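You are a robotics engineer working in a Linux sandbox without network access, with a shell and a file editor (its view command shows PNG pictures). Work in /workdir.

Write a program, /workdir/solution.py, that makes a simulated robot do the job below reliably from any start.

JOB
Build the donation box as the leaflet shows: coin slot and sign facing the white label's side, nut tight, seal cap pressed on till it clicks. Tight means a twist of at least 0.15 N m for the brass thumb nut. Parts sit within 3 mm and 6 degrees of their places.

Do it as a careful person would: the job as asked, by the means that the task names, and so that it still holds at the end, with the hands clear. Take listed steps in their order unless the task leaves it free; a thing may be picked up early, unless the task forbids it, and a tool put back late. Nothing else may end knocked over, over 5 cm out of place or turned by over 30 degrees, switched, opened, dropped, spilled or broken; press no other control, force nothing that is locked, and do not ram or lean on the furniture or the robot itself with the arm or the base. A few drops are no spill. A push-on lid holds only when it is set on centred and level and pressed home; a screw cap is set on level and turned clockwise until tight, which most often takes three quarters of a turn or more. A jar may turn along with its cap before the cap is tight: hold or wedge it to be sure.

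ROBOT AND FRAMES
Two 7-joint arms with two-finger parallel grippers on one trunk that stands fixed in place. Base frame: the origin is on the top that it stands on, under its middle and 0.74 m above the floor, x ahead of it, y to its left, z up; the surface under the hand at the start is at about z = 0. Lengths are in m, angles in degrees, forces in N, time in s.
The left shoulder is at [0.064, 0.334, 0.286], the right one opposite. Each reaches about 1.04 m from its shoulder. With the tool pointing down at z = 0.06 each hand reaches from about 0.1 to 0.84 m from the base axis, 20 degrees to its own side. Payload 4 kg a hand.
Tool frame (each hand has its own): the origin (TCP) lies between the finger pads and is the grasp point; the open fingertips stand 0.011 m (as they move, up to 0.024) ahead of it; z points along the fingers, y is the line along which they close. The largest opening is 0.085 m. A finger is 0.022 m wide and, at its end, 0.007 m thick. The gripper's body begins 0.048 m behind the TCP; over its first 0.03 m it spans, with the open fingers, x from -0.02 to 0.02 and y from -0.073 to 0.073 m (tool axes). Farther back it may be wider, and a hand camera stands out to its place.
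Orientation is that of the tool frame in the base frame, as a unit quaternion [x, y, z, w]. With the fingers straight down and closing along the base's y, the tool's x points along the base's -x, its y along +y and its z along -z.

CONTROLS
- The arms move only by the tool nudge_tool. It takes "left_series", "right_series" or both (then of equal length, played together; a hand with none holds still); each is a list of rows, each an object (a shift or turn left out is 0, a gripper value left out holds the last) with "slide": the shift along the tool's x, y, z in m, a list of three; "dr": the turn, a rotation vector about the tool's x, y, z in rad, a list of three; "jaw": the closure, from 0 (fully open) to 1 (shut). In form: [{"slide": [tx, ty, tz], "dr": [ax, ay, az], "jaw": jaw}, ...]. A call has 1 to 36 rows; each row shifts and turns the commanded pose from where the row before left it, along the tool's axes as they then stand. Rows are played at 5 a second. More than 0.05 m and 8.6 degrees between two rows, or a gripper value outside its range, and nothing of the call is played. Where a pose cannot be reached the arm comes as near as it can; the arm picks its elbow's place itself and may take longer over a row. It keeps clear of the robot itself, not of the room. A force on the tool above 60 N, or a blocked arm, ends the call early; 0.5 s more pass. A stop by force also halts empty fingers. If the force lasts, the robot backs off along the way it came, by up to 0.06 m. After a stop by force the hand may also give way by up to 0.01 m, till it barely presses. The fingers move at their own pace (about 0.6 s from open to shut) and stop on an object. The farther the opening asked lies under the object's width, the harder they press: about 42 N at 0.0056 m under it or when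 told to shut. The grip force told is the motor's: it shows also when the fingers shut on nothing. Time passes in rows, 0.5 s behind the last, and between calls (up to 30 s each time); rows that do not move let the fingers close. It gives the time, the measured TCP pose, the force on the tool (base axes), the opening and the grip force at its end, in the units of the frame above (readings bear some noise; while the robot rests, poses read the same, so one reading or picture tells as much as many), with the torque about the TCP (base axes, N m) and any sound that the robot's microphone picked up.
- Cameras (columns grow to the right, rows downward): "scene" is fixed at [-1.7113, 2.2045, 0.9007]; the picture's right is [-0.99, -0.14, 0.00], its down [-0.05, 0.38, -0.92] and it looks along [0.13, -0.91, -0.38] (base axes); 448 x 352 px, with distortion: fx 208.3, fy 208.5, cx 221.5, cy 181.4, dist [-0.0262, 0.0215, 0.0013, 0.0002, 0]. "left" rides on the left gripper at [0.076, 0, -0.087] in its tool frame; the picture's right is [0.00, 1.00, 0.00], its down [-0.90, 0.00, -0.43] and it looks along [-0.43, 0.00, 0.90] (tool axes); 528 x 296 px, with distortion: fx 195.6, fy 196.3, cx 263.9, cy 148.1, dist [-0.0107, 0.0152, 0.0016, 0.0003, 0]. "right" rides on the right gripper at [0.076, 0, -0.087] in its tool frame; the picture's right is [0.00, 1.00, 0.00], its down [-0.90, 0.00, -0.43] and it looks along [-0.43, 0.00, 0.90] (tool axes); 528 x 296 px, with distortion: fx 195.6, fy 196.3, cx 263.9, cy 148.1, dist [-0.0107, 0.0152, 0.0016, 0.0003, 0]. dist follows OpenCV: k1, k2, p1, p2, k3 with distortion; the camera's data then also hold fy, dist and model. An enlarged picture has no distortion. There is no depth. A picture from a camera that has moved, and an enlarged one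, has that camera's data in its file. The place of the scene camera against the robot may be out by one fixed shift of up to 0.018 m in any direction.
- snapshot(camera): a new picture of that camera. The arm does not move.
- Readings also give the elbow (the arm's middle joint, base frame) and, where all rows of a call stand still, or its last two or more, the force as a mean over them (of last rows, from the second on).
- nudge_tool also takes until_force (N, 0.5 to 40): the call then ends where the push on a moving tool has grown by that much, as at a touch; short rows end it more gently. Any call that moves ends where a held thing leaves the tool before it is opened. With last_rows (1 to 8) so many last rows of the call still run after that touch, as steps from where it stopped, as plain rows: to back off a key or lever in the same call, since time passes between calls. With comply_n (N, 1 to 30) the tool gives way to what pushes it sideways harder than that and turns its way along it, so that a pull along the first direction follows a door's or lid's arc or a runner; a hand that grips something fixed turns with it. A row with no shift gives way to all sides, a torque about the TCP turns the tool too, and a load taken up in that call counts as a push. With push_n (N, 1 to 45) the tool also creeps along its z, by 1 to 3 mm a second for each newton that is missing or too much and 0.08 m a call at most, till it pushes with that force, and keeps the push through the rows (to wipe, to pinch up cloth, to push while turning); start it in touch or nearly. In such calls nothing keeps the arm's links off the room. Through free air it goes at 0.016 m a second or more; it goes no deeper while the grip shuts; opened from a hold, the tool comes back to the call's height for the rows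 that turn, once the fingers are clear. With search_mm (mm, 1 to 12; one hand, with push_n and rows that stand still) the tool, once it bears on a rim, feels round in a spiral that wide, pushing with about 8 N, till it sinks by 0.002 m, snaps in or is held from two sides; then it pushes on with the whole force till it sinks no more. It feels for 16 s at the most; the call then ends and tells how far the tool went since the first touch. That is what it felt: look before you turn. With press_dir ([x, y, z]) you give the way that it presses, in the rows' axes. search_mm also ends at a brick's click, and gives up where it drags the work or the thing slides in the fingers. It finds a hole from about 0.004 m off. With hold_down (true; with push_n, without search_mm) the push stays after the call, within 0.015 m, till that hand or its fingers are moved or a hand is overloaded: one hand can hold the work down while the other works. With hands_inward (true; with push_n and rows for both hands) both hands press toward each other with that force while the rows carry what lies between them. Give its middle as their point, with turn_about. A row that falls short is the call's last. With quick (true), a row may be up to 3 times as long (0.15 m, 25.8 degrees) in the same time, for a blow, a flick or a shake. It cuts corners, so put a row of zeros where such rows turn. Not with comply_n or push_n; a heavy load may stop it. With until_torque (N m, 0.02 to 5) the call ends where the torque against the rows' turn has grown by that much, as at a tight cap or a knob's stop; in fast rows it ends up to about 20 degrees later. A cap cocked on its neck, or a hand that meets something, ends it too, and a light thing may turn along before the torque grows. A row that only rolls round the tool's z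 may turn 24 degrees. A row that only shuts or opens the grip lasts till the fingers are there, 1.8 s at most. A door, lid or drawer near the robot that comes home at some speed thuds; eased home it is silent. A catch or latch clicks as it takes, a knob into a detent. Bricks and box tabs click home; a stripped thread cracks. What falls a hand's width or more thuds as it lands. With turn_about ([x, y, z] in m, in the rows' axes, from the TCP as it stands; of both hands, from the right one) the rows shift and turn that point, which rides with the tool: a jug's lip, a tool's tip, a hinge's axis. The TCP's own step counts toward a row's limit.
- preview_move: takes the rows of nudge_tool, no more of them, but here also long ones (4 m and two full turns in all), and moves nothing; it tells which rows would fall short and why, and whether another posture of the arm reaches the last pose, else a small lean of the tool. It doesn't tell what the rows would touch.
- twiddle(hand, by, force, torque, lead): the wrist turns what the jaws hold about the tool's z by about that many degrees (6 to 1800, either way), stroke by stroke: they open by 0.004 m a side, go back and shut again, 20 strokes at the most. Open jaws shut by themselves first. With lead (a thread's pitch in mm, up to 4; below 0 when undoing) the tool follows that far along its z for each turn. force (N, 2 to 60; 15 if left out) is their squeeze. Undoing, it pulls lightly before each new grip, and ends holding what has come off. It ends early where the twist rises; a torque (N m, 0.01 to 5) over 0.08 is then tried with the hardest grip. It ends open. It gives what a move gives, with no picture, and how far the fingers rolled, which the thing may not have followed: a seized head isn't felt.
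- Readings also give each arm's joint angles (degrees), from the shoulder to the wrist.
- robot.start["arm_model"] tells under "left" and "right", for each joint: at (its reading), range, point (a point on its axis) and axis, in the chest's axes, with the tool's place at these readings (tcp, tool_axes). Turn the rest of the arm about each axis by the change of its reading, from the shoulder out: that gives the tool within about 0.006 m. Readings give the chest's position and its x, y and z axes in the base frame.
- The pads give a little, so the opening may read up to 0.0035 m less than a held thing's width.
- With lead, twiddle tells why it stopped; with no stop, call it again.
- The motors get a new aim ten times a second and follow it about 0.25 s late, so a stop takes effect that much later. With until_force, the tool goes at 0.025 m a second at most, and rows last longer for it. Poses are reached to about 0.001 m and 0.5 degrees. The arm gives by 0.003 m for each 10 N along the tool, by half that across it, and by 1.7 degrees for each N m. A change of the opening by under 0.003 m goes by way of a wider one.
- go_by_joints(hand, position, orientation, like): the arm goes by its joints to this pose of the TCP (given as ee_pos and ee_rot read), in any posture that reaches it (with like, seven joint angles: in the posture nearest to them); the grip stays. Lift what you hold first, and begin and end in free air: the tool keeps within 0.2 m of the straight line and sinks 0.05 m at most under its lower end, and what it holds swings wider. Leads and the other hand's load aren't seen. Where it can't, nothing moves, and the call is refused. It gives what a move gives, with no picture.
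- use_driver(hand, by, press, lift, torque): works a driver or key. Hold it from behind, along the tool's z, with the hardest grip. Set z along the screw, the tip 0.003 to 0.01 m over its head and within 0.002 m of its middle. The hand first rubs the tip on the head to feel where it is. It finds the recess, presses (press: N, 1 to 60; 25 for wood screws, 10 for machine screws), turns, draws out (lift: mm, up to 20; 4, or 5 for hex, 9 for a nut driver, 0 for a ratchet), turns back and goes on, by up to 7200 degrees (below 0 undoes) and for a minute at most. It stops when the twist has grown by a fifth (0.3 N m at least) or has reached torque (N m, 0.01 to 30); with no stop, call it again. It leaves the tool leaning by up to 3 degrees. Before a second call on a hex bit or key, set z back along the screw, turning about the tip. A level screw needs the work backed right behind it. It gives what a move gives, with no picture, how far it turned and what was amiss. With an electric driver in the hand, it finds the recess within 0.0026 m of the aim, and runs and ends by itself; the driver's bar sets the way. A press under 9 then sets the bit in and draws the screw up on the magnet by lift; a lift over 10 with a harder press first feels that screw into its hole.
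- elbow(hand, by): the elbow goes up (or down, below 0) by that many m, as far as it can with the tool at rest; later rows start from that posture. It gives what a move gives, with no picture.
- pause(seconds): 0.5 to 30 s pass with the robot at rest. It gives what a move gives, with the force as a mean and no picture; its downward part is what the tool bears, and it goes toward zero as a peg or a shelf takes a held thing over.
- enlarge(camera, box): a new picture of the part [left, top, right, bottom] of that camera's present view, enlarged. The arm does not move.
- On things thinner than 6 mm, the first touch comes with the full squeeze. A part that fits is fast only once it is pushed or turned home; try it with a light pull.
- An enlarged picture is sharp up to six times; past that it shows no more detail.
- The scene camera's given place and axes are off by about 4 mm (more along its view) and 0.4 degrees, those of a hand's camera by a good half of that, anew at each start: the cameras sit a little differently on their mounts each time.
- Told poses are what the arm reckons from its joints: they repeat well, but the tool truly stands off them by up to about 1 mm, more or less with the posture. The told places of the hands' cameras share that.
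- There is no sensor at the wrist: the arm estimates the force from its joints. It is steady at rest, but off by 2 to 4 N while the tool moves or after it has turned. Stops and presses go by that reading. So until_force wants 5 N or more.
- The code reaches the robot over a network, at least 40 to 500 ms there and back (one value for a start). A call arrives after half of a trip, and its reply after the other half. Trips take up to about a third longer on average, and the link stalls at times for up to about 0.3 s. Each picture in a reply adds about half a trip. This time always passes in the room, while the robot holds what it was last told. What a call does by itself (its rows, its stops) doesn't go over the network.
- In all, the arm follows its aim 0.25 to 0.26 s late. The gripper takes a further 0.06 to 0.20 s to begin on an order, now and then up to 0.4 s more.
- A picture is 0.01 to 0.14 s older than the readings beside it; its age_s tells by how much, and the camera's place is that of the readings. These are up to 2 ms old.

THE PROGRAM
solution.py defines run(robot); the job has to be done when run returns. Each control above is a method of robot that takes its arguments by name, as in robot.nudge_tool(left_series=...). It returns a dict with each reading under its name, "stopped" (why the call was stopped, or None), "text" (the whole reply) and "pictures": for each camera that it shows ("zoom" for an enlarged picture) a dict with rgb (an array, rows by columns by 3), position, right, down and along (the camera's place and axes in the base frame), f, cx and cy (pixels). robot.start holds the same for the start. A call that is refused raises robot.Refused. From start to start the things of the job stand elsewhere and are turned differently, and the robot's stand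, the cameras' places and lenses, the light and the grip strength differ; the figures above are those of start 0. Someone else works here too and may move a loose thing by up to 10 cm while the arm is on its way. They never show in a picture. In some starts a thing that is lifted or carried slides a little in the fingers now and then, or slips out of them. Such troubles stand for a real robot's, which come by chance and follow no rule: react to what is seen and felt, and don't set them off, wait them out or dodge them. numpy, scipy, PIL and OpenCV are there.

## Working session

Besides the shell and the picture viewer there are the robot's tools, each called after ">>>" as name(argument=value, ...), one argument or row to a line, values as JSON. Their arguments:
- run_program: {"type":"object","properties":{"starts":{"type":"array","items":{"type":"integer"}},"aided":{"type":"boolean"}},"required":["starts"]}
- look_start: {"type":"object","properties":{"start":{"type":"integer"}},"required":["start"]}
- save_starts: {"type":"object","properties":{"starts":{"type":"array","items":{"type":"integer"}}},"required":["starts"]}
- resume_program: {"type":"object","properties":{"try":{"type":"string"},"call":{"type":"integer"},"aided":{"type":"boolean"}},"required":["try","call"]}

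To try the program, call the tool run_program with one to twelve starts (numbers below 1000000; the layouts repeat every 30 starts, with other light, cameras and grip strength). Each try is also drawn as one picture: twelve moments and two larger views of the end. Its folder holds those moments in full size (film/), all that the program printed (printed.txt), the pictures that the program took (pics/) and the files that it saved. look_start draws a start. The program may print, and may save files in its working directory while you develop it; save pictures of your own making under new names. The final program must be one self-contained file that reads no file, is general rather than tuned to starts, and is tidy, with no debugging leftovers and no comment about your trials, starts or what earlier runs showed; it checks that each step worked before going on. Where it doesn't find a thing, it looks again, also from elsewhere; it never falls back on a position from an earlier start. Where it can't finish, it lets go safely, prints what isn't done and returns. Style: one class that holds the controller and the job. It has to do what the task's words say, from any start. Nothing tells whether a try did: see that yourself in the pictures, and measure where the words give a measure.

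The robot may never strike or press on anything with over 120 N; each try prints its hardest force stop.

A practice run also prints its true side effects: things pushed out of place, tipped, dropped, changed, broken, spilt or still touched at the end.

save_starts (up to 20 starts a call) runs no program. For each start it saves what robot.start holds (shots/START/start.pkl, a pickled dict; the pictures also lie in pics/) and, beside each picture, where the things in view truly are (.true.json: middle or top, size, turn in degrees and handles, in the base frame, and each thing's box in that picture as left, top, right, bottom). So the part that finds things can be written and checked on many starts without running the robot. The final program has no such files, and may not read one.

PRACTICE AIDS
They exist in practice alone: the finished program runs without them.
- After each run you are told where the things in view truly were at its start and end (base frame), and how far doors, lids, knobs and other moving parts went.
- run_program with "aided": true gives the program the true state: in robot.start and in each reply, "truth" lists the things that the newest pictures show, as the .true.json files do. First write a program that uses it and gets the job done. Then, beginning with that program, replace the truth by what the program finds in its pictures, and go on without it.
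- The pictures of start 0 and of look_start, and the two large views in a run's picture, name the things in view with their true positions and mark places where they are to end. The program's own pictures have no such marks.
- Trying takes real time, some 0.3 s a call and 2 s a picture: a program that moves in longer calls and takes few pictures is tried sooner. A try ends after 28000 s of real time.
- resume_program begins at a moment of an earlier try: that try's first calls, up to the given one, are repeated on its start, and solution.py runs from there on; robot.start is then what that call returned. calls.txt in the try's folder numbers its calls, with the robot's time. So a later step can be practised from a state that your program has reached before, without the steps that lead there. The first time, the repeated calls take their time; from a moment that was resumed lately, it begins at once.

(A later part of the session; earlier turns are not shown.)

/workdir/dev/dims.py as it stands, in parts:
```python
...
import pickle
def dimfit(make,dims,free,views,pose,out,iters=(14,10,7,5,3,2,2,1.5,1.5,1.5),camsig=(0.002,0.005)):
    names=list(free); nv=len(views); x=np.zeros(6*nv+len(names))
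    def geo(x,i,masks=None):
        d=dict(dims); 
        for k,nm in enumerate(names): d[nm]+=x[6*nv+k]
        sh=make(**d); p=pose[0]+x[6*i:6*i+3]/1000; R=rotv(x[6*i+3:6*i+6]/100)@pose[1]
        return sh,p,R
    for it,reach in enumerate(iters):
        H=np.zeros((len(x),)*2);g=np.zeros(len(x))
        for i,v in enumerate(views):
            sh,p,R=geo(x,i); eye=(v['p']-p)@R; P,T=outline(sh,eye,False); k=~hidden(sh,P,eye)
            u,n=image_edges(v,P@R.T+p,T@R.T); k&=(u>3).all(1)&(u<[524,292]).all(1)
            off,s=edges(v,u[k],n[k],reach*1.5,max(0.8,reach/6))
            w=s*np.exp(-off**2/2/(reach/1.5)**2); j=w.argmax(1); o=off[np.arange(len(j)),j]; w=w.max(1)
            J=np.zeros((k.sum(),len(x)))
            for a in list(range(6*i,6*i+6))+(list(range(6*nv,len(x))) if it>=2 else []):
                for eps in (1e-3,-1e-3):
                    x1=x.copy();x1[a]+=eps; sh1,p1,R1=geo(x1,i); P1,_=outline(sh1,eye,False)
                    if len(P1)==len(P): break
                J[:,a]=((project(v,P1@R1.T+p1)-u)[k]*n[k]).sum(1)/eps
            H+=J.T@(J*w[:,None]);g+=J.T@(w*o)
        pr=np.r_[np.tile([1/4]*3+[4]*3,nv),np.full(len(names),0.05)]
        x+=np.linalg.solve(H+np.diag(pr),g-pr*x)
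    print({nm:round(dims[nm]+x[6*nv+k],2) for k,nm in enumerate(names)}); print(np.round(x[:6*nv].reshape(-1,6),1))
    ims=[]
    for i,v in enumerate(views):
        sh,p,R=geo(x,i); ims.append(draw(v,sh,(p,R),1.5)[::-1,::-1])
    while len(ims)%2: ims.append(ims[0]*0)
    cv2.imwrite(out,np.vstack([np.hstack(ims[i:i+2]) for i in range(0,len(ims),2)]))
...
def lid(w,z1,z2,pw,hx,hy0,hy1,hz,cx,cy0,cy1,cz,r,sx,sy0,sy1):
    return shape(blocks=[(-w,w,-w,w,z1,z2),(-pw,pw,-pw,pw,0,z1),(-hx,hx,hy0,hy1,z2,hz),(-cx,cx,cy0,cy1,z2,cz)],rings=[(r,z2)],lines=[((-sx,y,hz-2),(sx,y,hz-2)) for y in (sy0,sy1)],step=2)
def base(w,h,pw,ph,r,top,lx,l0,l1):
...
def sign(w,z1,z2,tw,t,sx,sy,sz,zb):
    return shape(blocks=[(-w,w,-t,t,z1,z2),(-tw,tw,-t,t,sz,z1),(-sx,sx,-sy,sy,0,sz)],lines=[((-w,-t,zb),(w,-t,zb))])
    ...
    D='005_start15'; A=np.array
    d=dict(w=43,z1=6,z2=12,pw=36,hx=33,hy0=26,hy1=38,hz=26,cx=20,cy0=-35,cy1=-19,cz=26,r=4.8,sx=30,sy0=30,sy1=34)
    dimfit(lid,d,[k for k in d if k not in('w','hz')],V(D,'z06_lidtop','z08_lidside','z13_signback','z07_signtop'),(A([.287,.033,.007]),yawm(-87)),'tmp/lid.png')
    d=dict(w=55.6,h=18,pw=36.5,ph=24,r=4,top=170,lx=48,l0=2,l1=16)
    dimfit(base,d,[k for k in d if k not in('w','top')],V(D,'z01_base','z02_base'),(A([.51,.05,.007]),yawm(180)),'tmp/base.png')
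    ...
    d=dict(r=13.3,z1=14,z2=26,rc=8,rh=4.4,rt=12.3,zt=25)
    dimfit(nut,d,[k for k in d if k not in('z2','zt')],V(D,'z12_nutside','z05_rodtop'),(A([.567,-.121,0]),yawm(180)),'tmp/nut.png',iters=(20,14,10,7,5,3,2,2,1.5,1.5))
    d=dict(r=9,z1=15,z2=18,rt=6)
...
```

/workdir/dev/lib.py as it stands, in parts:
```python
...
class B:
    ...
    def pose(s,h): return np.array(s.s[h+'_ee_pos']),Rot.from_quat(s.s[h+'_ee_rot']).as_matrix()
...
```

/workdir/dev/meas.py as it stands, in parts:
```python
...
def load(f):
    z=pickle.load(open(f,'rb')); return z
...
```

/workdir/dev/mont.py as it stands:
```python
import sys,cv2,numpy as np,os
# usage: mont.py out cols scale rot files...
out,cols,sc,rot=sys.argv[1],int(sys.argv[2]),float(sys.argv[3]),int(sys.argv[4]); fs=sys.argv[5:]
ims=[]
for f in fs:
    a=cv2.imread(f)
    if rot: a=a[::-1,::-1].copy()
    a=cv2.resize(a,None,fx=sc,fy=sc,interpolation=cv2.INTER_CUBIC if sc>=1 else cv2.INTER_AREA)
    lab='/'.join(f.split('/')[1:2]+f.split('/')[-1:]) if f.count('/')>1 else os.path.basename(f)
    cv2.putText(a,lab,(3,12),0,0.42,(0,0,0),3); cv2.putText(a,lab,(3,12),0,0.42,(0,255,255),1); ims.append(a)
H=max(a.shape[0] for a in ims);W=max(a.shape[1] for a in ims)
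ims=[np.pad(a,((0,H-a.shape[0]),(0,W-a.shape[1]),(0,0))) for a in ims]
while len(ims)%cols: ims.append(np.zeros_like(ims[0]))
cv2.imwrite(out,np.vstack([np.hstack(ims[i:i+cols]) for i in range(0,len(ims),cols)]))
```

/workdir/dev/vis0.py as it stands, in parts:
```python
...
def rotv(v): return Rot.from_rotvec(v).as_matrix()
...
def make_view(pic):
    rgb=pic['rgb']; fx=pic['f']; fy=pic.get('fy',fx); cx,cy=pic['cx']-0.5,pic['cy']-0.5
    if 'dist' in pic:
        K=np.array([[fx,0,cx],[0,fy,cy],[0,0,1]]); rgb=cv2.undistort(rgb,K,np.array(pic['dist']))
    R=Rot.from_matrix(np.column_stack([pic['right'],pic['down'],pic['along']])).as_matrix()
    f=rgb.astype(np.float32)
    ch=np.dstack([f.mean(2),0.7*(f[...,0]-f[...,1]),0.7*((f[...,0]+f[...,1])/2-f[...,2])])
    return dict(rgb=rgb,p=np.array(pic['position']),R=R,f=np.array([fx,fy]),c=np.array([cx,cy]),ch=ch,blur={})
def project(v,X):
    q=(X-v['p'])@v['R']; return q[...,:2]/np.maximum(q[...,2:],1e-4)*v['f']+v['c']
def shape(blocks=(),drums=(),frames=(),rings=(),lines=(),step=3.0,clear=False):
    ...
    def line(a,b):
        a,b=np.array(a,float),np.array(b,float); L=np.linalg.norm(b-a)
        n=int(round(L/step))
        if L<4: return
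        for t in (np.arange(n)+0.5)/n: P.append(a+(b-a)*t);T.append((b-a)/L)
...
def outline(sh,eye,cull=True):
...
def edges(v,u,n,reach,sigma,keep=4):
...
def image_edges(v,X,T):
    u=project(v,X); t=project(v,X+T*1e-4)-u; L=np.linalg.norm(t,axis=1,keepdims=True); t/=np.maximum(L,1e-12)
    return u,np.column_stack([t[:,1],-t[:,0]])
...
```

View /workdir/tmp/a.png

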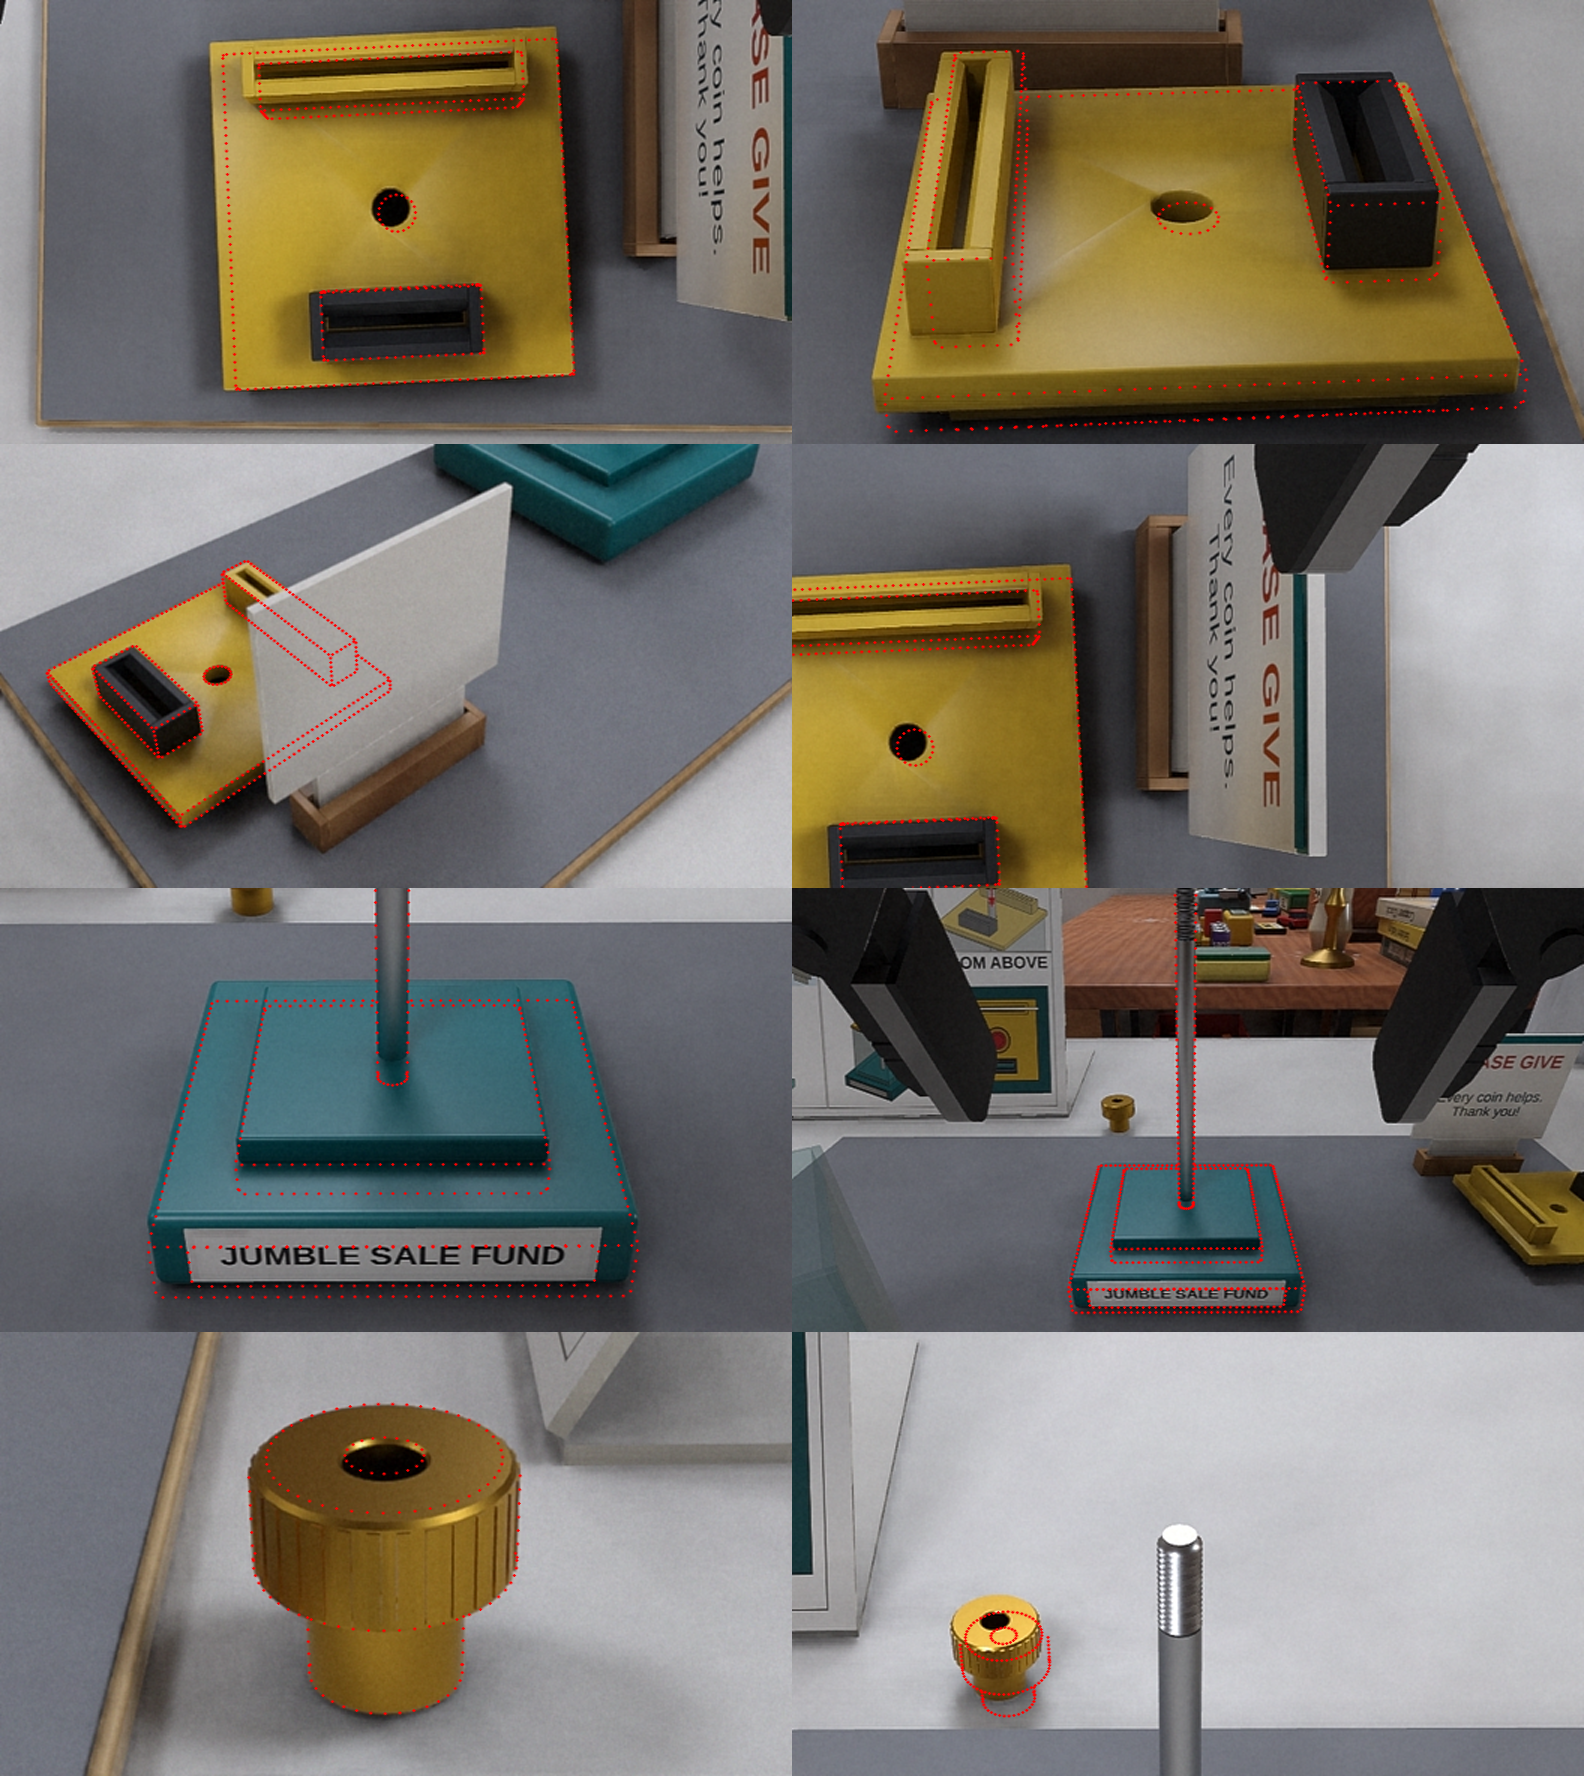

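```bash
cd /workdir; cat >> dev/vis0.py <<'EOF'
def sample(sh,pose,views,pivot):
    p,R=pose; out=[]
    for v in views:
        P,T=outline(sh,(v['p']-p)@R); X=P@R.T+p
        u,n=image_edges(v,X,T@R.T); h,w=v['rgb'].shape[:2]; q=(X-v['p'])@v['R']
        k=(u>2).all(1)&(u<[w-3,h-3]).all(1)&(q[:,2]>0.02)
        if k.sum()<5: continue
        X,u,n,q=X[k],u[k],n[k],q[k]
        a=n*v['f']/q[:,2:]; G=np.column_stack([a,-(a*q[:,:2]).sum(1)/q[:,2]])@v['R'].T
        out.append((v,u,n,np.hstack([G,np.cross(X-pivot,G)])))
    return out
def fit(sh,pose,views,shift,turn,seed=0,verbose=False):
    rng=np.random.default_rng(seed); p0,R0=p,R=pose
    sig=np.r_[np.broadcast_to(shift,3),np.radians(np.broadcast_to(turn,3))]+1e-7
    mid=sh['P'].mean(0); c0=p0+R0@mid
    scale=1.0
    for level in range(7):
        c=p+R@mid; now=np.r_[c-c0,Rot.from_matrix(R@R0.T).as_rotvec()]/sig
        Js,offs,ws,tols=[],[],[],[];done=True
        for v,u,n,J in sample(sh,(p,R),views,c):
            J=J*sig; px=np.sqrt((J**2).sum(1).mean())*scale
            tol=max(0.8,px/4); done&=px<1.5
            off,w=edges(v,u,n,max(3,2.5*px),float(np.clip(tol/2.5,0.8,3)))
            Js.append(J/tol);offs.append(off/tol);ws.append(w)
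        if not Js: return (p,R),0
        J,off,w=np.vstack(Js).astype(np.float32),np.vstack(offs).astype(np.float32),np.vstack(ws).astype(np.float32)
        N=len(J); prior=N/150
        def like(D,wide=1): return w*np.exp(-0.5/wide**2*((D@J.T)[...,None]-off)**2)
        def score(D,wide=1): return like(D,wide).max(2).sum(1)-0.5*prior*((D+now)**2).sum(1)
        D=(rng.normal(size=(600 if level<2 else 60,6))*scale).astype(np.float32);D[0]=0
        D=D[np.argsort(-score(D,1.5))[:24 if level<2 else 4]]
        for wide in (2,2,1.5,1.5,1,1,1,1):
            l=like(D,wide); k=l.argmax(2); l=l.max(2)/wide**2; o=off[np.arange(N),k]
            H=np.einsum('hn,ni,nj->hij',l,J,J,optimize=True)+prior*np.eye(6)
            D=np.linalg.solve(H,((l*o)@J-prior*now)[...,None])[...,0].astype(np.float32)
        s=score(D); d=D[s.argmax()]*sig; q=like(D[s.argmax()][None]).max(2).mean()
        dR=rotv(d[3:]); p,R=c+d[:3]+dR@(p-c),dR@R
        if verbose: print(level,scale,np.round(d*1000,1),q)
        if done: break
        scale/=2.5
    return (p,R),float(q)
EOF
python3 - <<'EOF'
import re
s=open('/workdir/dev/dims.py').read()
s=s.replace("    def geo(x,i,masks=None):","""    for i,v in enumerate(views):
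        (p,R),q=fit(make(**dims),pose,[v],0.004,0.6); x[6*i:6*i+6]=np.r_[(p-pose[0])*1000,Rot.from_matrix(R@pose[1].T).as_rotvec()*100]; print('q',round(q,2),end=' ')
    def geo(x,i,masks=None):""").replace("iters=(14,10,7,5,3,2,2,1.5,1.5,1.5)","iters=(5,4,4,3,3,2,2,1.5,1.5,1.5)").replace(",iters=(20,14,10,7,5,3,2,2,1.5,1.5)","")
s=s.replace("round(dims[nm]+x[6*nv+k],2)","round(float(dims[nm]+x[6*nv+k]),2)").replace("[1/4]*3","[1/40]*3")
s=s.replace("w=55.6,h=18,pw=36.5,ph=24,r=4,top=170,lx=48,l0=2,l1=16","w=55.6,h=20,pw=37,ph=27,r=4,top=170,lx=48,l0=2,l1=17")
s=s.replace("lines=[((-sx,y,hz-2),(sx,y,hz-2)) for y in (sy0,sy1)]","lines=[((-sx,y,hz),(sx,y,hz)) for y in (sy0,sy1)]+[((y,sy0,hz),(y,sy1,hz)) for y in (-sx,sx)]").replace("sy0=30,sy1=34","sy0=28.5,sy1=35.5")
open('/workdir/dev/dims.py','w').write(s)
EOF
time python3 dev/dims.py; python3 -c "
import cv2,numpy as np
cv2.imwrite('tmp/a.png',np.vstack([cv2.imread(f'tmp/{n}.png')[:444] for n in ('lid','base','sign')]))"
```

```text
q 0.58 q 0.46 q 0.4 q 0.59 {'z1': 6.83, 'z2': 12.58, 'pw': 36.12, 'hx': 33.34, 'hy0': 25.48, 'hy1': 38.59, 'cx': 19.89, 'cy0': -35.45, 'cy1': -19.59, 'cz': 25.61, 'r': 4.75, 'sx': 30.39, 'sy0': 27.08, 'sy1': 35.63}
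[[ 3.1  0.4  5.1 -0.1 -0.3 -0.3]
 [ 1.4  3.1  5.2 -0.2 -0.4 -0. ]
 [ 0.5  1.6 -5.7 -0.1  0.5  0.1]
 [ 2.7 -0.   2.7 -0.4  1.8 -0.7]]
q 0.6 q 0.68 {'h': 21.34, 'pw': 37.25, 'ph': 29.23, 'r': 4.03, 'lx': 47.96, 'l0': 0.49, 'l1': 17.1}
[[ 1.5 -0.2  6.3  0.8 -0.4 -0. ]
 [ 1.6  0.2  6.9  0.3 -0.4 -0.1]]
q 0.67 q 0.67 q 0.64 q 0.53 {'z1': 26.06, 'tw': 30.01, 'sx': 34.39, 'sy': 7.74, 'sz': 13.53, 'zb': 90.93}
[[ 1.2  3.6  5.4 -0.4 -0.4 -0.3]
 [ 1.9  2.9  5.2 -0.3 -0.3 -0.1]
 [ 0.2  0.1 -4.1 -0.6 -0.2  0.1]
 [-0.1 -0.4 -3.1 -1.   0.   0.3]]
q 0.5 q 0.78 {'r': 13.65, 'z1': 14.38, 'rc': 8.23, 'rh': 4.6, 'rt': 12.76}
[[-0.9  0.3 -3.1 -0.4  0.4 -0. ]
 [ 2.1  1.9  6.4 -0.4 -0.2  0. ]]
q 0.82 q 0.86 {'z1': 14.83, 'rt': 6.16, 'r': 9.15}
[[ 3.1 -0.8  1.5 -0.4 -0.3 -0. ]
 [ 1.2 -4.1 -0.6 -0.1 -0.1  0. ]]
q 0.59 {'wi': 37.72, 'w': 40.56}
[[ 0.8  1.8  5.1 -0.2 -0.5  0.3]]
real	0m6.967s
user	0m8.279s
sys	0m0.100s
```

View /workdir/tmp/a.png

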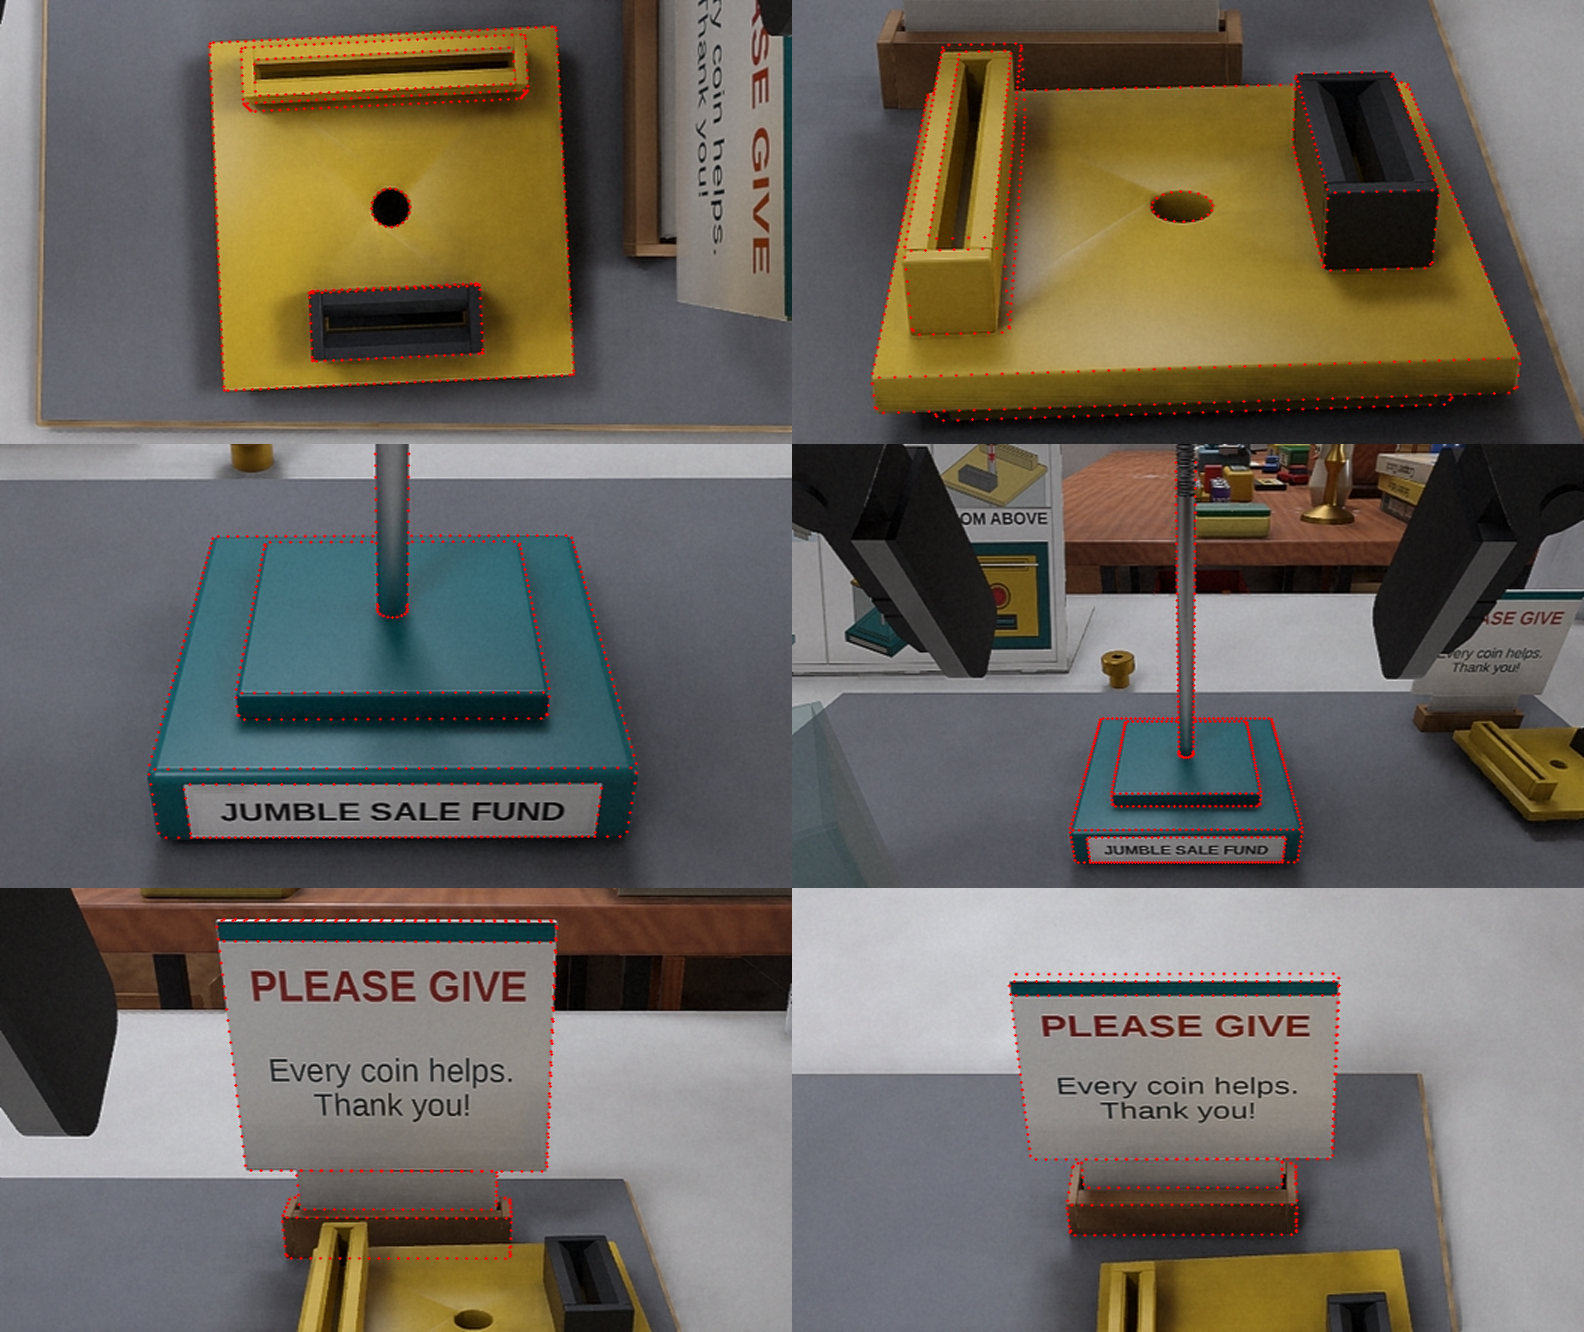

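```bash
cd /workdir; cat > dev/lib2.py <<'EOF'
import numpy as np, cv2, pickle
from scipy.spatial.transform import Rotation as Rot
CAM_P=np.array([0.076,0,-0.087])
CAM_R=Rot.from_matrix(np.array([[0,1,0],[-0.9018,0,-0.4321],[-0.4321,0,0.9018]]).T).as_matrix()
LOG=open('log.txt','w')
def log(*a): print(*a,file=LOG,flush=True)
def rv(v): return Rot.from_rotvec(v).as_matrix()
def down(yaw,tilt=0):
    a=np.radians(yaw); x=np.array([np.cos(a),np.sin(a),0]); z=np.array([0,0,-1.]); return np.column_stack([x,np.cross(z,x),z])@rv([0,-np.radians(tilt),0])
def split(R):
    z=R[:,2]; ax=np.cross([0,0,-1],z); s=np.linalg.norm(ax); sw=ax/max(s,1e-9)*np.arctan2(s,-z[2]); x=rv(-sw)@R[:,0]
    return sw,np.degrees(np.arctan2(x[1],x[0]))
class B:
    def __init__(s,robot):
        s.r=robot; s.s=robot.start; s.n=0; s.M=robot.start.get('arm_model'); s.ch=np.array(robot.start['chest position']); s.truth={}; s.note(robot.start); s.pics=[]
    def note(s,r):
        for t in r.get('truth',[]): s.truth[t['name']]=t
        if 'left_ee_pos' in r: s.s=r
        return r
    def call(s,name,**kw): return s.note(getattr(s.r,name)(**kw))
    def pose(s,h): return np.array(s.s[h+'_ee_pos']),Rot.from_quat(s.s[h+'_ee_rot']).as_matrix()
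    def rows(s,h,p,R,step=0.04,ang=8.0,jaw=None):
        p0,R0=s.pose(h); p=np.array(p,float); (s0,y0),(s1,y1)=split(R0),split(R)
        sh=np.array([0.06,0.33 if h=='left' else -0.33]); az=lambda p,R: np.degrees(np.arctan2(*((p-0.31*R[:,2])[:2]-sh)[::-1]))
        dy=(y1-y0+180)%360-180
        j7=s.s[h+'_joint angles'][6]+(1 if h=='left' else -1)*(az(p,R)-az(p0,R0)-dy)
        if abs(j7)>185 and abs(dy)>30: dy-=360*np.sign(dy)
        n=max(1,int(np.ceil(max(np.linalg.norm(p-p0)/step,(abs(dy)+np.degrees(np.linalg.norm(s1-s0)))/ang))))
        Rs=[rv(s0+(s1-s0)*i/n)@down(y0+dy*i/n) for i in range(n+1)]; out=[]
        for i in range(n):
            r={'slide':(Rs[i].T@(p-p0)/n).tolist(),'dr':Rot.from_matrix(Rs[i].T@Rs[i+1]).as_rotvec().tolist()}
            if jaw is not None: r['jaw']=jaw
            out.append(r)
        return out
    def rep(s,h,tag,p=None,R=None):
        p1,R1=s.pose(h); e='' if p is None else f"err {np.round((p1-p)*1000,1)} {np.round(np.degrees(Rot.from_matrix(R1@R.T).as_rotvec()),2)}"
        extra=[l for l in s.s['text'].split('\n') if not l.startswith(('left_','right_','chest','clock','left joints','right joints'))]
        log(tag,h,p1,e,s.s['stopped'],'F',s.s[h+'_wrist_force'],'M',s.s[h+'_moment'],'gap',s.s[h+'_finger_gap'],s.s[h+'_grip_force'],'j',np.round(s.s[h+'_joint angles']).astype(int).tolist(),'t',s.s['clock'],extra)
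    def nudge(s,h,rows,**kw):
        s.call('nudge_tool',**{h+'_series':rows},**kw); s.rep(h,'nudge '+str(kw)); return s.s
    def move(s,h,p,R=None,step=0.04,ang=8.0,jaw=None,**kw):
        if R is None: R=s.pose(h)[1]
        rows=s.rows(h,p,R,step,ang,jaw)
        while rows:
            s.call('nudge_tool',**{h+'_series':rows[:36]},**kw); rows=rows[36:]
            if s.s['stopped']: break
        s.rep(h,'move',p,R); return s.s
    def home(s,h):
        sg=1 if h=='left' else -1; p,R=s.pose(h)
        if p[2]<0.39: s.move(h,[p[0],p[1],0.40],R)
        p,R=np.array([0.36,0.38*sg,0.42]),down(90*sg)
        s.call('go_by_joints',hand=h,position=p.tolist(),orientation=Rot.from_matrix(R).as_quat().tolist(),like=[-9,0,0,87,0,93,-80]); s.rep(h,'home')
    def keep(s,h,pic,tag):
        s.n+=1; pic=dict(pic,hand=h,tool=s.pose(h),gap=s.s[h+'_finger_gap'],truth=dict(s.truth),tag=tag)
        pickle.dump(pic,open(f'z{s.n:02d}_{tag}.pkl','wb')); cv2.imwrite(f'z{s.n:02d}_{tag}.png',pic['rgb'][...,::-1]); return pic
    def snap(s,h,tag): return s.keep(h,s.call('snapshot',camera=h)['pictures'][h],tag)
    def zoom(s,h,box,tag): return s.keep(h,s.call('enlarge',camera=h,box=[int(round(b)) for b in box])['pictures']['zoom'],tag)
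    def aim(s,h,target,size,tag=''):
        p,R=s.pose(h); c=p+R@CAM_P; Rc=R@CAM_R
        q=Rc.T@(np.array(target)-c); u=263.9+195.6*q[0]/q[2]; v=148.1+196.3*q[1]/q[2]
        hh=np.clip(195.6*size/q[2]/2,25,148); w=hh*528/296
        u=np.clip(u,w,528-w); v=np.clip(v,hh,296-hh)
        return s.zoom(h,[u-w,v-hh,u+w,v+hh],tag)
    def view(s,h,target,yaw,tilt,dist,size,tag,off=-8):
        R=down(yaw,tilt); d=R@CAM_R@[0,np.sin(np.radians(off)),np.cos(np.radians(off))]
        s.move(h,np.array(target)-d*dist-R@CAM_P,R); s.call('pause',seconds=0.5)
        return s.aim(h,target,size,tag)
    def at(s,name):
        t=[v for k,v in s.truth.items() if name in k][0]; return np.array([*t['centre'][:2],t['foot_top_z'][0]]),t['yaw']
EOF
cat > dev/e4.py <<'EOF'
def run(robot):
    b=B(robot); Z=lambda z:np.array([0,0,z])
    b.home('left'); b.home('right')
    for h,sg in (('left',1),('right',-1)):
        b.move(h,[0.30,0.15*sg,0.40],down(90*sg)); b.snap(h,'wide')
        base,yaw=b.at('box base')
        b.zoom(h,[132,140,396,288],'fingers')
        for y,t,d in ((90,0,0.36),(0,0,0.36),(-90,0,0.36),(-90,25,0.36),(-30,-20,0.36),(110,30,0.36)):
            b.view(h,base+Z(0.03),y*sg,t,d,0.2,'base')
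        b.zoom(h,[132,140,396,288],'fingers')
        b.home(h)
    b.move('right',[0.42,-0.10,0.33],down(0)); b.move('left',[0.42,0.14,0.42],down(90,50)); b.snap('left','other')
    b.move('right',[0.42,-0.10,0.33],down(90),jaw=1.0); b.snap('left','other')
    b.move('right',[0.42,-0.10,0.33],down(90),jaw=0.0); b.snap('left','other')
    b.home('left')
    p=np.array([0.30,-0.25,0.08]); 
    if abs(abs(b.at('board')[1])-180)>10: return
    b.move('right',p+Z(0.2),down(0),jaw=1.0); b.move('right',p,down(0))
    b.call('pause',seconds=0.5); b.rep('right','pause')
    for i in range(3): b.move('right',p,down(0))
    for d in (0.0003,0.0003,0.0003,-0.0005,-0.0005): b.nudge('right',[{'slide':[d,0,0]}])
    b.move('right',p-Z(0.08),down(0),step=0.004,until_force=6)
    for i in range(2): b.nudge('right',[{}])
    for i in range(3): b.nudge('right',[{'slide':[0,0,0.001]}])
    for i in range(2): b.nudge('right',[{},{},{}])
    b.nudge('right',[{'slide':[0,0,-0.02]}])
EOF
cat dev/lib2.py dev/e4.py > solution.py
```

```text
(no output)
```

>>> run_program(
  starts=[15,16,4,13],
  aided=true,
)

```text
start 15: the program ran to its end; ended at 135 s after 80 calls; force stops 0; side effects: none; picture: runs/007_start15/film.png
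truly, at the start (base frame, m): donation box base middle [0.51, 0.05, 0.096], turned -180.0 degrees; clear coin case middle [0.652, 0.181, 0.055], turned 122.0 degrees; coin slot lid middle [0.287, 0.033, 0.02], turned -87.0 degrees; appeal sign middle [0.31, -0.035, 0.055], turned -180.0 degrees; brass thumb nut middle [0.567, -0.121, 0.013], turned 32.0 degrees; red seal cap middle [0.572, 0.143, 0.009], turned 155.0 degrees; sponge middle [0.45, -0.46, 0.076]; grey work board middle [0.51, 0.015, 0.011], turned -180.0 degrees; battery middle [0.46, -0.538, 0.085], turned 157.0 degrees; battery middle [0.5, -0.538, 0.085], turned 133.0 degrees; candlestick middle [0.3, -0.56, 0.138], turned 90.0 degrees
truly, at the end (base frame, m): donation box base middle [0.51, 0.05, 0.096], turned -180.0 degrees; clear coin case middle [0.652, 0.181, 0.055], turned 122.0 degrees; coin slot lid middle [0.287, 0.033, 0.02], turned -87.0 degrees; appeal sign middle [0.31, -0.035, 0.055], turned -180.0 degrees; brass thumb nut middle [0.567, -0.121, 0.013], turned 32.0 degrees; red seal cap middle [0.572, 0.143, 0.009], turned 155.0 degrees; sponge middle [0.45, -0.46, 0.076]; candlestick middle [0.3, -0.56, 0.138], turned 90.0 degrees; battery middle [0.46, -0.538, 0.085], turned 157.0 degrees; grey work board middle [0.51, 0.015, 0.011], turned -180.0 degrees; book middle [0.129, -0.546, 0.102], turned 178.0 degrees; book middle [0.126, -0.551, 0.075], turned -180.0 degrees; battery middle [0.5, -0.538, 0.085], turned 133.0 degrees; book middle [0.128, -0.552, 0.126], turned -177.0 degrees; battery middle [0.46, -0.574, 0.085], turned 121.0 degrees; battery middle [0.5, -0.574, 0.085], turned 124.0 degrees

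start 16: the program ran to its end; ended at 125 s after 80 calls; force stops 0; side effects: none; picture: runs/007_start16/film.png
truly, at the start (base frame, m): donation box base middle [0.51, 0.05, 0.096], turned -180.0 degrees; clear coin case middle [0.642, -0.005, 0.062], turned -174.0 degrees; coin slot lid middle [0.299, 0.079, 0.02], turned -177.0 degrees; appeal sign middle [0.31, -0.035, 0.055], turned -180.0 degrees; brass thumb nut middle [0.767, 0.182, 0.013], turned -18.0 degrees; red seal cap middle [0.586, -0.112, 0.009], turned 41.0 degrees; grey work board middle [0.51, 0.015, 0.011], turned -180.0 degrees
truly, at the end (base frame, m): donation box base middle [0.51, 0.05, 0.096], turned -180.0 degrees; clear coin case middle [0.642, -0.005, 0.062], turned -174.0 degrees; coin slot lid middle [0.299, 0.079, 0.02], turned -177.0 degrees; appeal sign middle [0.31, -0.035, 0.055], turned -180.0 degrees; brass thumb nut middle [0.767, 0.182, 0.013], turned -18.0 degrees; red seal cap middle [0.586, -0.112, 0.009], turned 41.0 degrees; sponge middle [0.45, -0.46, 0.076]; candlestick middle [0.3, -0.56, 0.138], turned 90.0 degrees; battery middle [0.46, -0.538, 0.085], turned 157.0 degrees; grey work board middle [0.51, 0.015, 0.011], turned -180.0 degrees; book middle [0.129, -0.546, 0.102], turned 178.0 degrees; book middle [0.126, -0.551, 0.075], turned -180.0 degrees; battery middle [0.5, -0.538, 0.085], turned 133.0 degrees; book middle [0.128, -0.552, 0.126], turned -177.0 degrees; battery middle [0.46, -0.574, 0.085], turned 121.0 degrees; battery middle [0.5, -0.574, 0.085], turned 124.0 degrees

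start 4: the program ran to its end; ended at 117 s after 60 calls; force stops 0; side effects: none; picture: runs/007_start4/film.png
truly, at the start (base frame, m): donation box base middle [0.3, 0.06, 0.096], turned -90.0 degrees; clear coin case middle [0.355, 0.192, 0.062], turned -84.0 degrees; coin slot lid middle [0.468, -0.182, 0.018], turned 75.0 degrees; appeal sign middle [0.385, -0.14, 0.055], turned -90.0 degrees; red seal cap middle [0.483, 0.142, 0.009], turned 163.0 degrees; donation box leaflet middle [0.615, 0.171, 0.133], turned -91.0 degrees; grey work board middle [0.335, 0.06, 0.011], turned -90.0 degrees
truly, at the end (base frame, m): donation box base middle [0.3, 0.06, 0.096], turned -90.0 degrees; clear coin case middle [0.355, 0.192, 0.062], turned -84.0 degrees; coin slot lid middle [0.468, -0.182, 0.018], turned 75.0 degrees; appeal sign middle [0.385, -0.14, 0.055], turned -90.0 degrees; red seal cap middle [0.483, 0.142, 0.009], turned 163.0 degrees; grey work board middle [0.335, 0.06, 0.011], turned -90.0 degrees; donation box leaflet middle [0.615, 0.171, 0.133], turned -91.0 degrees

start 13: the program ran to its end; ended at 104 s after 60 calls; force stops 0; side effects: none; picture: runs/007_start13/film.png
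truly, at the start (base frame, m): donation box base middle [0.3, 0.06, 0.096], turned -90.0 degrees; clear coin case middle [0.355, 0.192, 0.062], turned -84.0 degrees; coin slot lid middle [0.304, -0.196, 0.02], turned -142.0 degrees; appeal sign middle [0.385, -0.14, 0.055], turned -90.0 degrees; red seal cap middle [0.486, 0.186, 0.009], turned 114.0 degrees; donation box leaflet middle [0.626, 0.246, 0.133], turned -92.0 degrees; grey work board middle [0.335, 0.06, 0.011], turned -90.0 degrees
truly, at the end (base frame, m): donation box base middle [0.3, 0.06, 0.096], turned -90.0 degrees; clear coin case middle [0.355, 0.192, 0.062], turned -84.0 degrees; coin slot lid middle [0.304, -0.196, 0.02], turned -142.0 degrees; appeal sign middle [0.385, -0.14, 0.055], turned -90.0 degrees; brass thumb nut middle [0.178, 0.038, 0.013], turned -159.0 degrees; red seal cap middle [0.486, 0.186, 0.009], turned 114.0 degrees; grey work board middle [0.335, 0.06, 0.011], turned -90.0 degrees; donation box leaflet middle [0.626, 0.246, 0.133], turned -92.0 degrees
```

```bash
cd /workdir; d=$(ls -d runs/*start15 | tail -1); echo $d; tail -21 $d/log.txt | cut -c1-330; python3 dev/mont.py tmp/a.png 3 1 1 $d/z0[28]*.png $d/z09*.png $d/z*other.png
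```

```text
runs/007_start15
home left [0.36   0.3802 0.4203]  None F [2.6, 1.1, -1.4] M [-0.09, 0.73, -0.09] gap 0.0853 0.0 j [-17, -1, -7, 87, 0, 94, -80] t 109.8 []
move right [ 0.2996 -0.2504  0.281 ] err [-0.4 -0.4  1. ] [ 0.23 -0.23 -0.34] None F [-1.3, 2.7, -2.5] M [0.02, 0.13, 0.44] gap 0.0 28.3 j [-33, -7, -44, 116, -5, 69, -10] t 112.8 []
move right [ 0.2988 -0.2501  0.0795] err [-1.2 -0.1 -0.5] [-0.11  0.23  0.34] None F [-1.9, 1.6, -1.0] M [0.05, 0.0, 0.41] gap 0.0 28.1 j [-9, 24, -35, 138, 33, 25, -53] t 114.9 []
pause right [ 0.299  -0.2502  0.0793]  None F [-2.1, 1.7, -0.7] M [-0.03, -0.04, 0.35] gap 0.0 28.8 j [-9, 24, -35, 138, 33, 25, -53] t 116.1 []
move right [ 0.3    -0.2499  0.0803] err [0.  0.1 0.3] [-0.11  0.23  0.23] None F [-2.2, 1.6, -1.1] M [-0.02, -0.09, 0.37] gap 0.0 28.1 j [-9, 24, -35, 138, 32, 26, -53] t 117.0 []
move right [ 0.3    -0.2497  0.0802] err [0.  0.3 0.2] [ 0.11 -0.23 -0.23] None F [-1.8, 1.4, -1.2] M [0.02, 0.03, 0.33] gap 0.0 28.8 j [-9, 24, -35, 139, 33, 25, -54] t 117.8 []
move right [ 0.3003 -0.2512  0.0799] err [ 0.3 -1.2 -0.1] [-0.11  0.11  0.11] None F [-1.7, 2.0, -1.1] M [0.01, 0.12, 0.43] gap 0.0 28.3 j [-10, 24, -35, 138, 32, 26, -53] t 118.7 []
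nudge {} right [ 0.3004 -0.2511  0.0801]  None F [-2.0, 2.1, -1.1] M [-0.03, 0.05, 0.44] gap 0.0 28.6 j [-10, 24, -35, 138, 32, 25, -53] t 119.6 []
nudge {} right [ 0.3004 -0.2511  0.0801]  None F [-1.9, 2.2, -1.1] M [-0.05, 0.06, 0.42] gap 0.0 28.8 j [-10, 24, -35, 138, 32, 25, -53] t 120.5 []
nudge {} right [ 0.3012 -0.2506  0.0804]  None F [-2.4, 1.3, -1.2] M [0.02, -0.1, 0.43] gap 0.0 28.3 j [-10, 24, -35, 138, 32, 26, -53] t 121.3 []
nudge {} right [ 0.3005 -0.2511  0.0802]  None F [-2.2, 1.7, -1.1] M [-0.02, 0.02, 0.51] gap 0.0 28.5 j [-10, 24, -35, 138, 32, 25, -53] t 122.2 []
nudge {} right [ 0.3005 -0.2511  0.0802]  None F [-2.1, 1.8, -0.9] M [-0.01, 0.05, 0.51] gap 0.0 28.5 j [-10, 24, -35, 138, 32, 25, -53] t 123.1 []
move right [ 0.2993 -0.25    0.0238] err [-0.7  0.  23.8] [-0.11  0.11  0.11] stopped in row 16 (right hand): the force on the tool changed by as much as was asked; the commanded pose now lies on the row's line, as far along as the tool got F [0.2, 1.2, 1.3] M [-0.13, 0.03, 0.05] gap 0.0 28.2 j [8, 32, -13, 142, 47, 10, -66] t 1
nudge {} right [ 0.3003 -0.2493  0.0238]  None F [0.5, 1.5, 0.6] M [-0.22, -0.01, 0.03] gap 0.0 28.7 j [8, 32, -13, 142, 47, 10, -66] t 127.9 []
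nudge {} right [ 0.3003 -0.2494  0.0238]  None F [0.5, 1.4, 0.4] M [-0.2, -0.01, 0.02] gap 0.0 29.1 j [8, 32, -13, 142, 47, 10, -66] t 128.8 []
nudge {} right [ 0.3003 -0.2494  0.0237]  None F [0.1, 1.3, 3.8] M [-0.21, 0.0, 0.01] gap 0.0 28.1 j [8, 32, -13, 142, 47, 10, -66] t 129.7 []
nudge {} right [ 0.3003 -0.2494  0.0237]  None F [0.1, 1.2, 7.1] M [-0.2, 0.02, 0.03] gap 0.0 28.5 j [8, 32, -13, 142, 47, 10, -66] t 130.5 []
nudge {} right [ 0.3002 -0.2494  0.0237]  None F [-0.1, 1.0, 10.4] M [-0.2, 0.06, 0.02] gap 0.0 28.1 j [8, 32, -13, 142, 47, 10, -66] t 131.4 []
nudge {} right [ 0.3002 -0.2494  0.0237]  None F [-0.1, 1.0, 10.6] M [-0.19, 0.06, 0.02] gap 0.0 28.0 j [8, 32, -13, 142, 47, 10, -66] t 132.7 []
nudge {} right [ 0.3002 -0.2494  0.0237]  None F [-0.1, 1.1, 10.5] M [-0.2, 0.05, 0.02] gap 0.0 27.9 j [8, 32, -13, 142, 47, 10, -66] t 134.0 []
nudge {} right [ 0.3006 -0.2491  0.0405]  None F [-0.2, 0.7, -0.9] M [-0.05, -0.08, -0.11] gap 0.0 28.5 j [3, 30, -20, 141, 43, 15, -63] t 134.8 []
```

View /workdir/tmp/a.png

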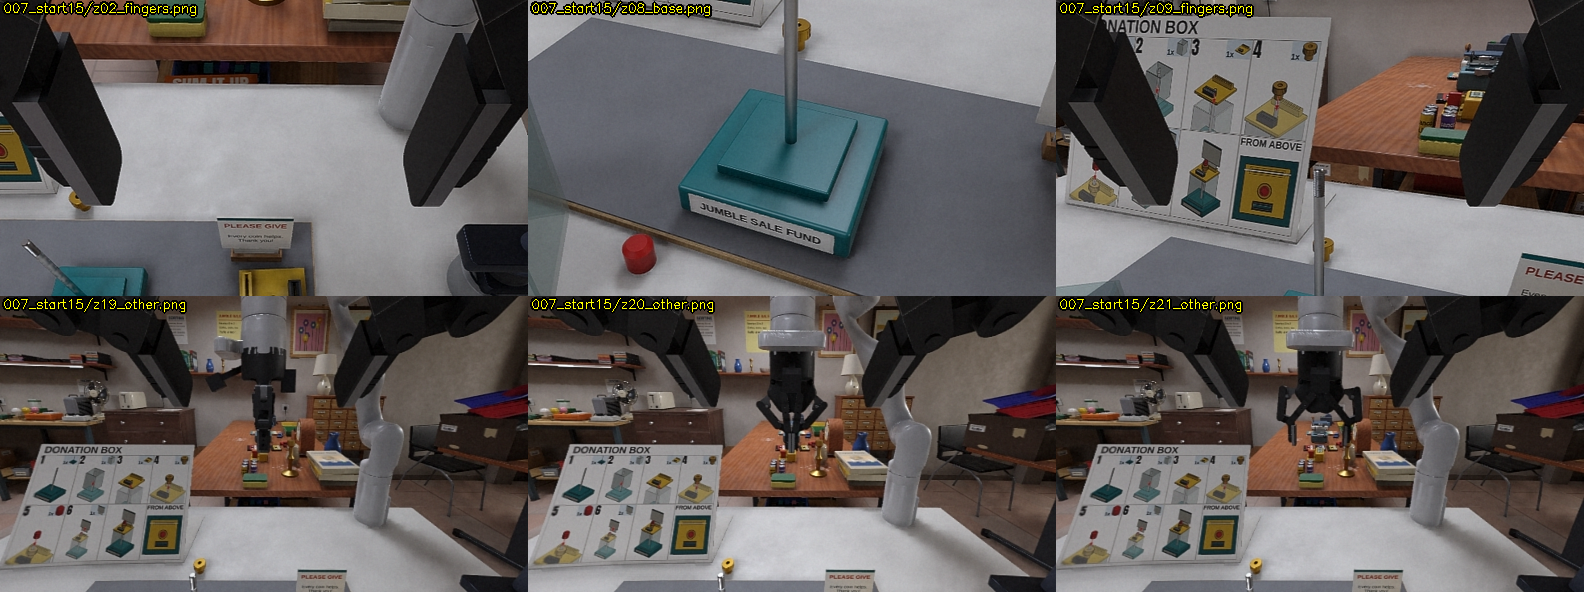

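```bash
cd /workdir; cat > dev/t1.py <<'EOF'
import sys;sys.path.insert(0,'dev')
from vis0 import *; import pickle
from lib2 import down
d='runs/007_start15/'
ims=[]
for n,yaw,ax in (('z19',0,0),('z20',90,1),('z21',90,1)):
    v=make_view(pickle.load(open(d+n+'_other.pkl','rb'))); R=down(yaw); p=np.array([0.42,-0.10,0.33])
    a,z=np.meshgrid(np.arange(-130,130,0.5),np.arange(-230,50,0.5)); X=p+a[...,None]/1000*R[:,ax]+z[...,None]/1000*R[:,2]
    u=project(v,X).astype(np.float32); im=cv2.remap((255*(v['rgb'][...,::-1]/255)**0.55).astype(np.uint8),u[...,0],u[...,1],cv2.INTER_CUBIC)
    for k in range(-120,130,20): cv2.line(im,((k+130)*2,0),((k+130)*2,600),(0,255,0) if k else (0,0,255),1); cv2.putText(im,str(k),((k+130)*2-12,552),0,0.35,(0,255,255))
    for k in range(-220,50,20): cv2.line(im,(0,(k+230)*2),(600,(k+230)*2),(0,255,0) if k else (0,0,255),1); cv2.putText(im,str(k),(0,(k+230)*2),0,0.35,(0,255,255))
    ims.append(im)
cv2.imwrite('tmp/a.png',np.hstack(ims))
EOF
python3 dev/t1.py; rm -f log.txt
```

```text
(no output)
```

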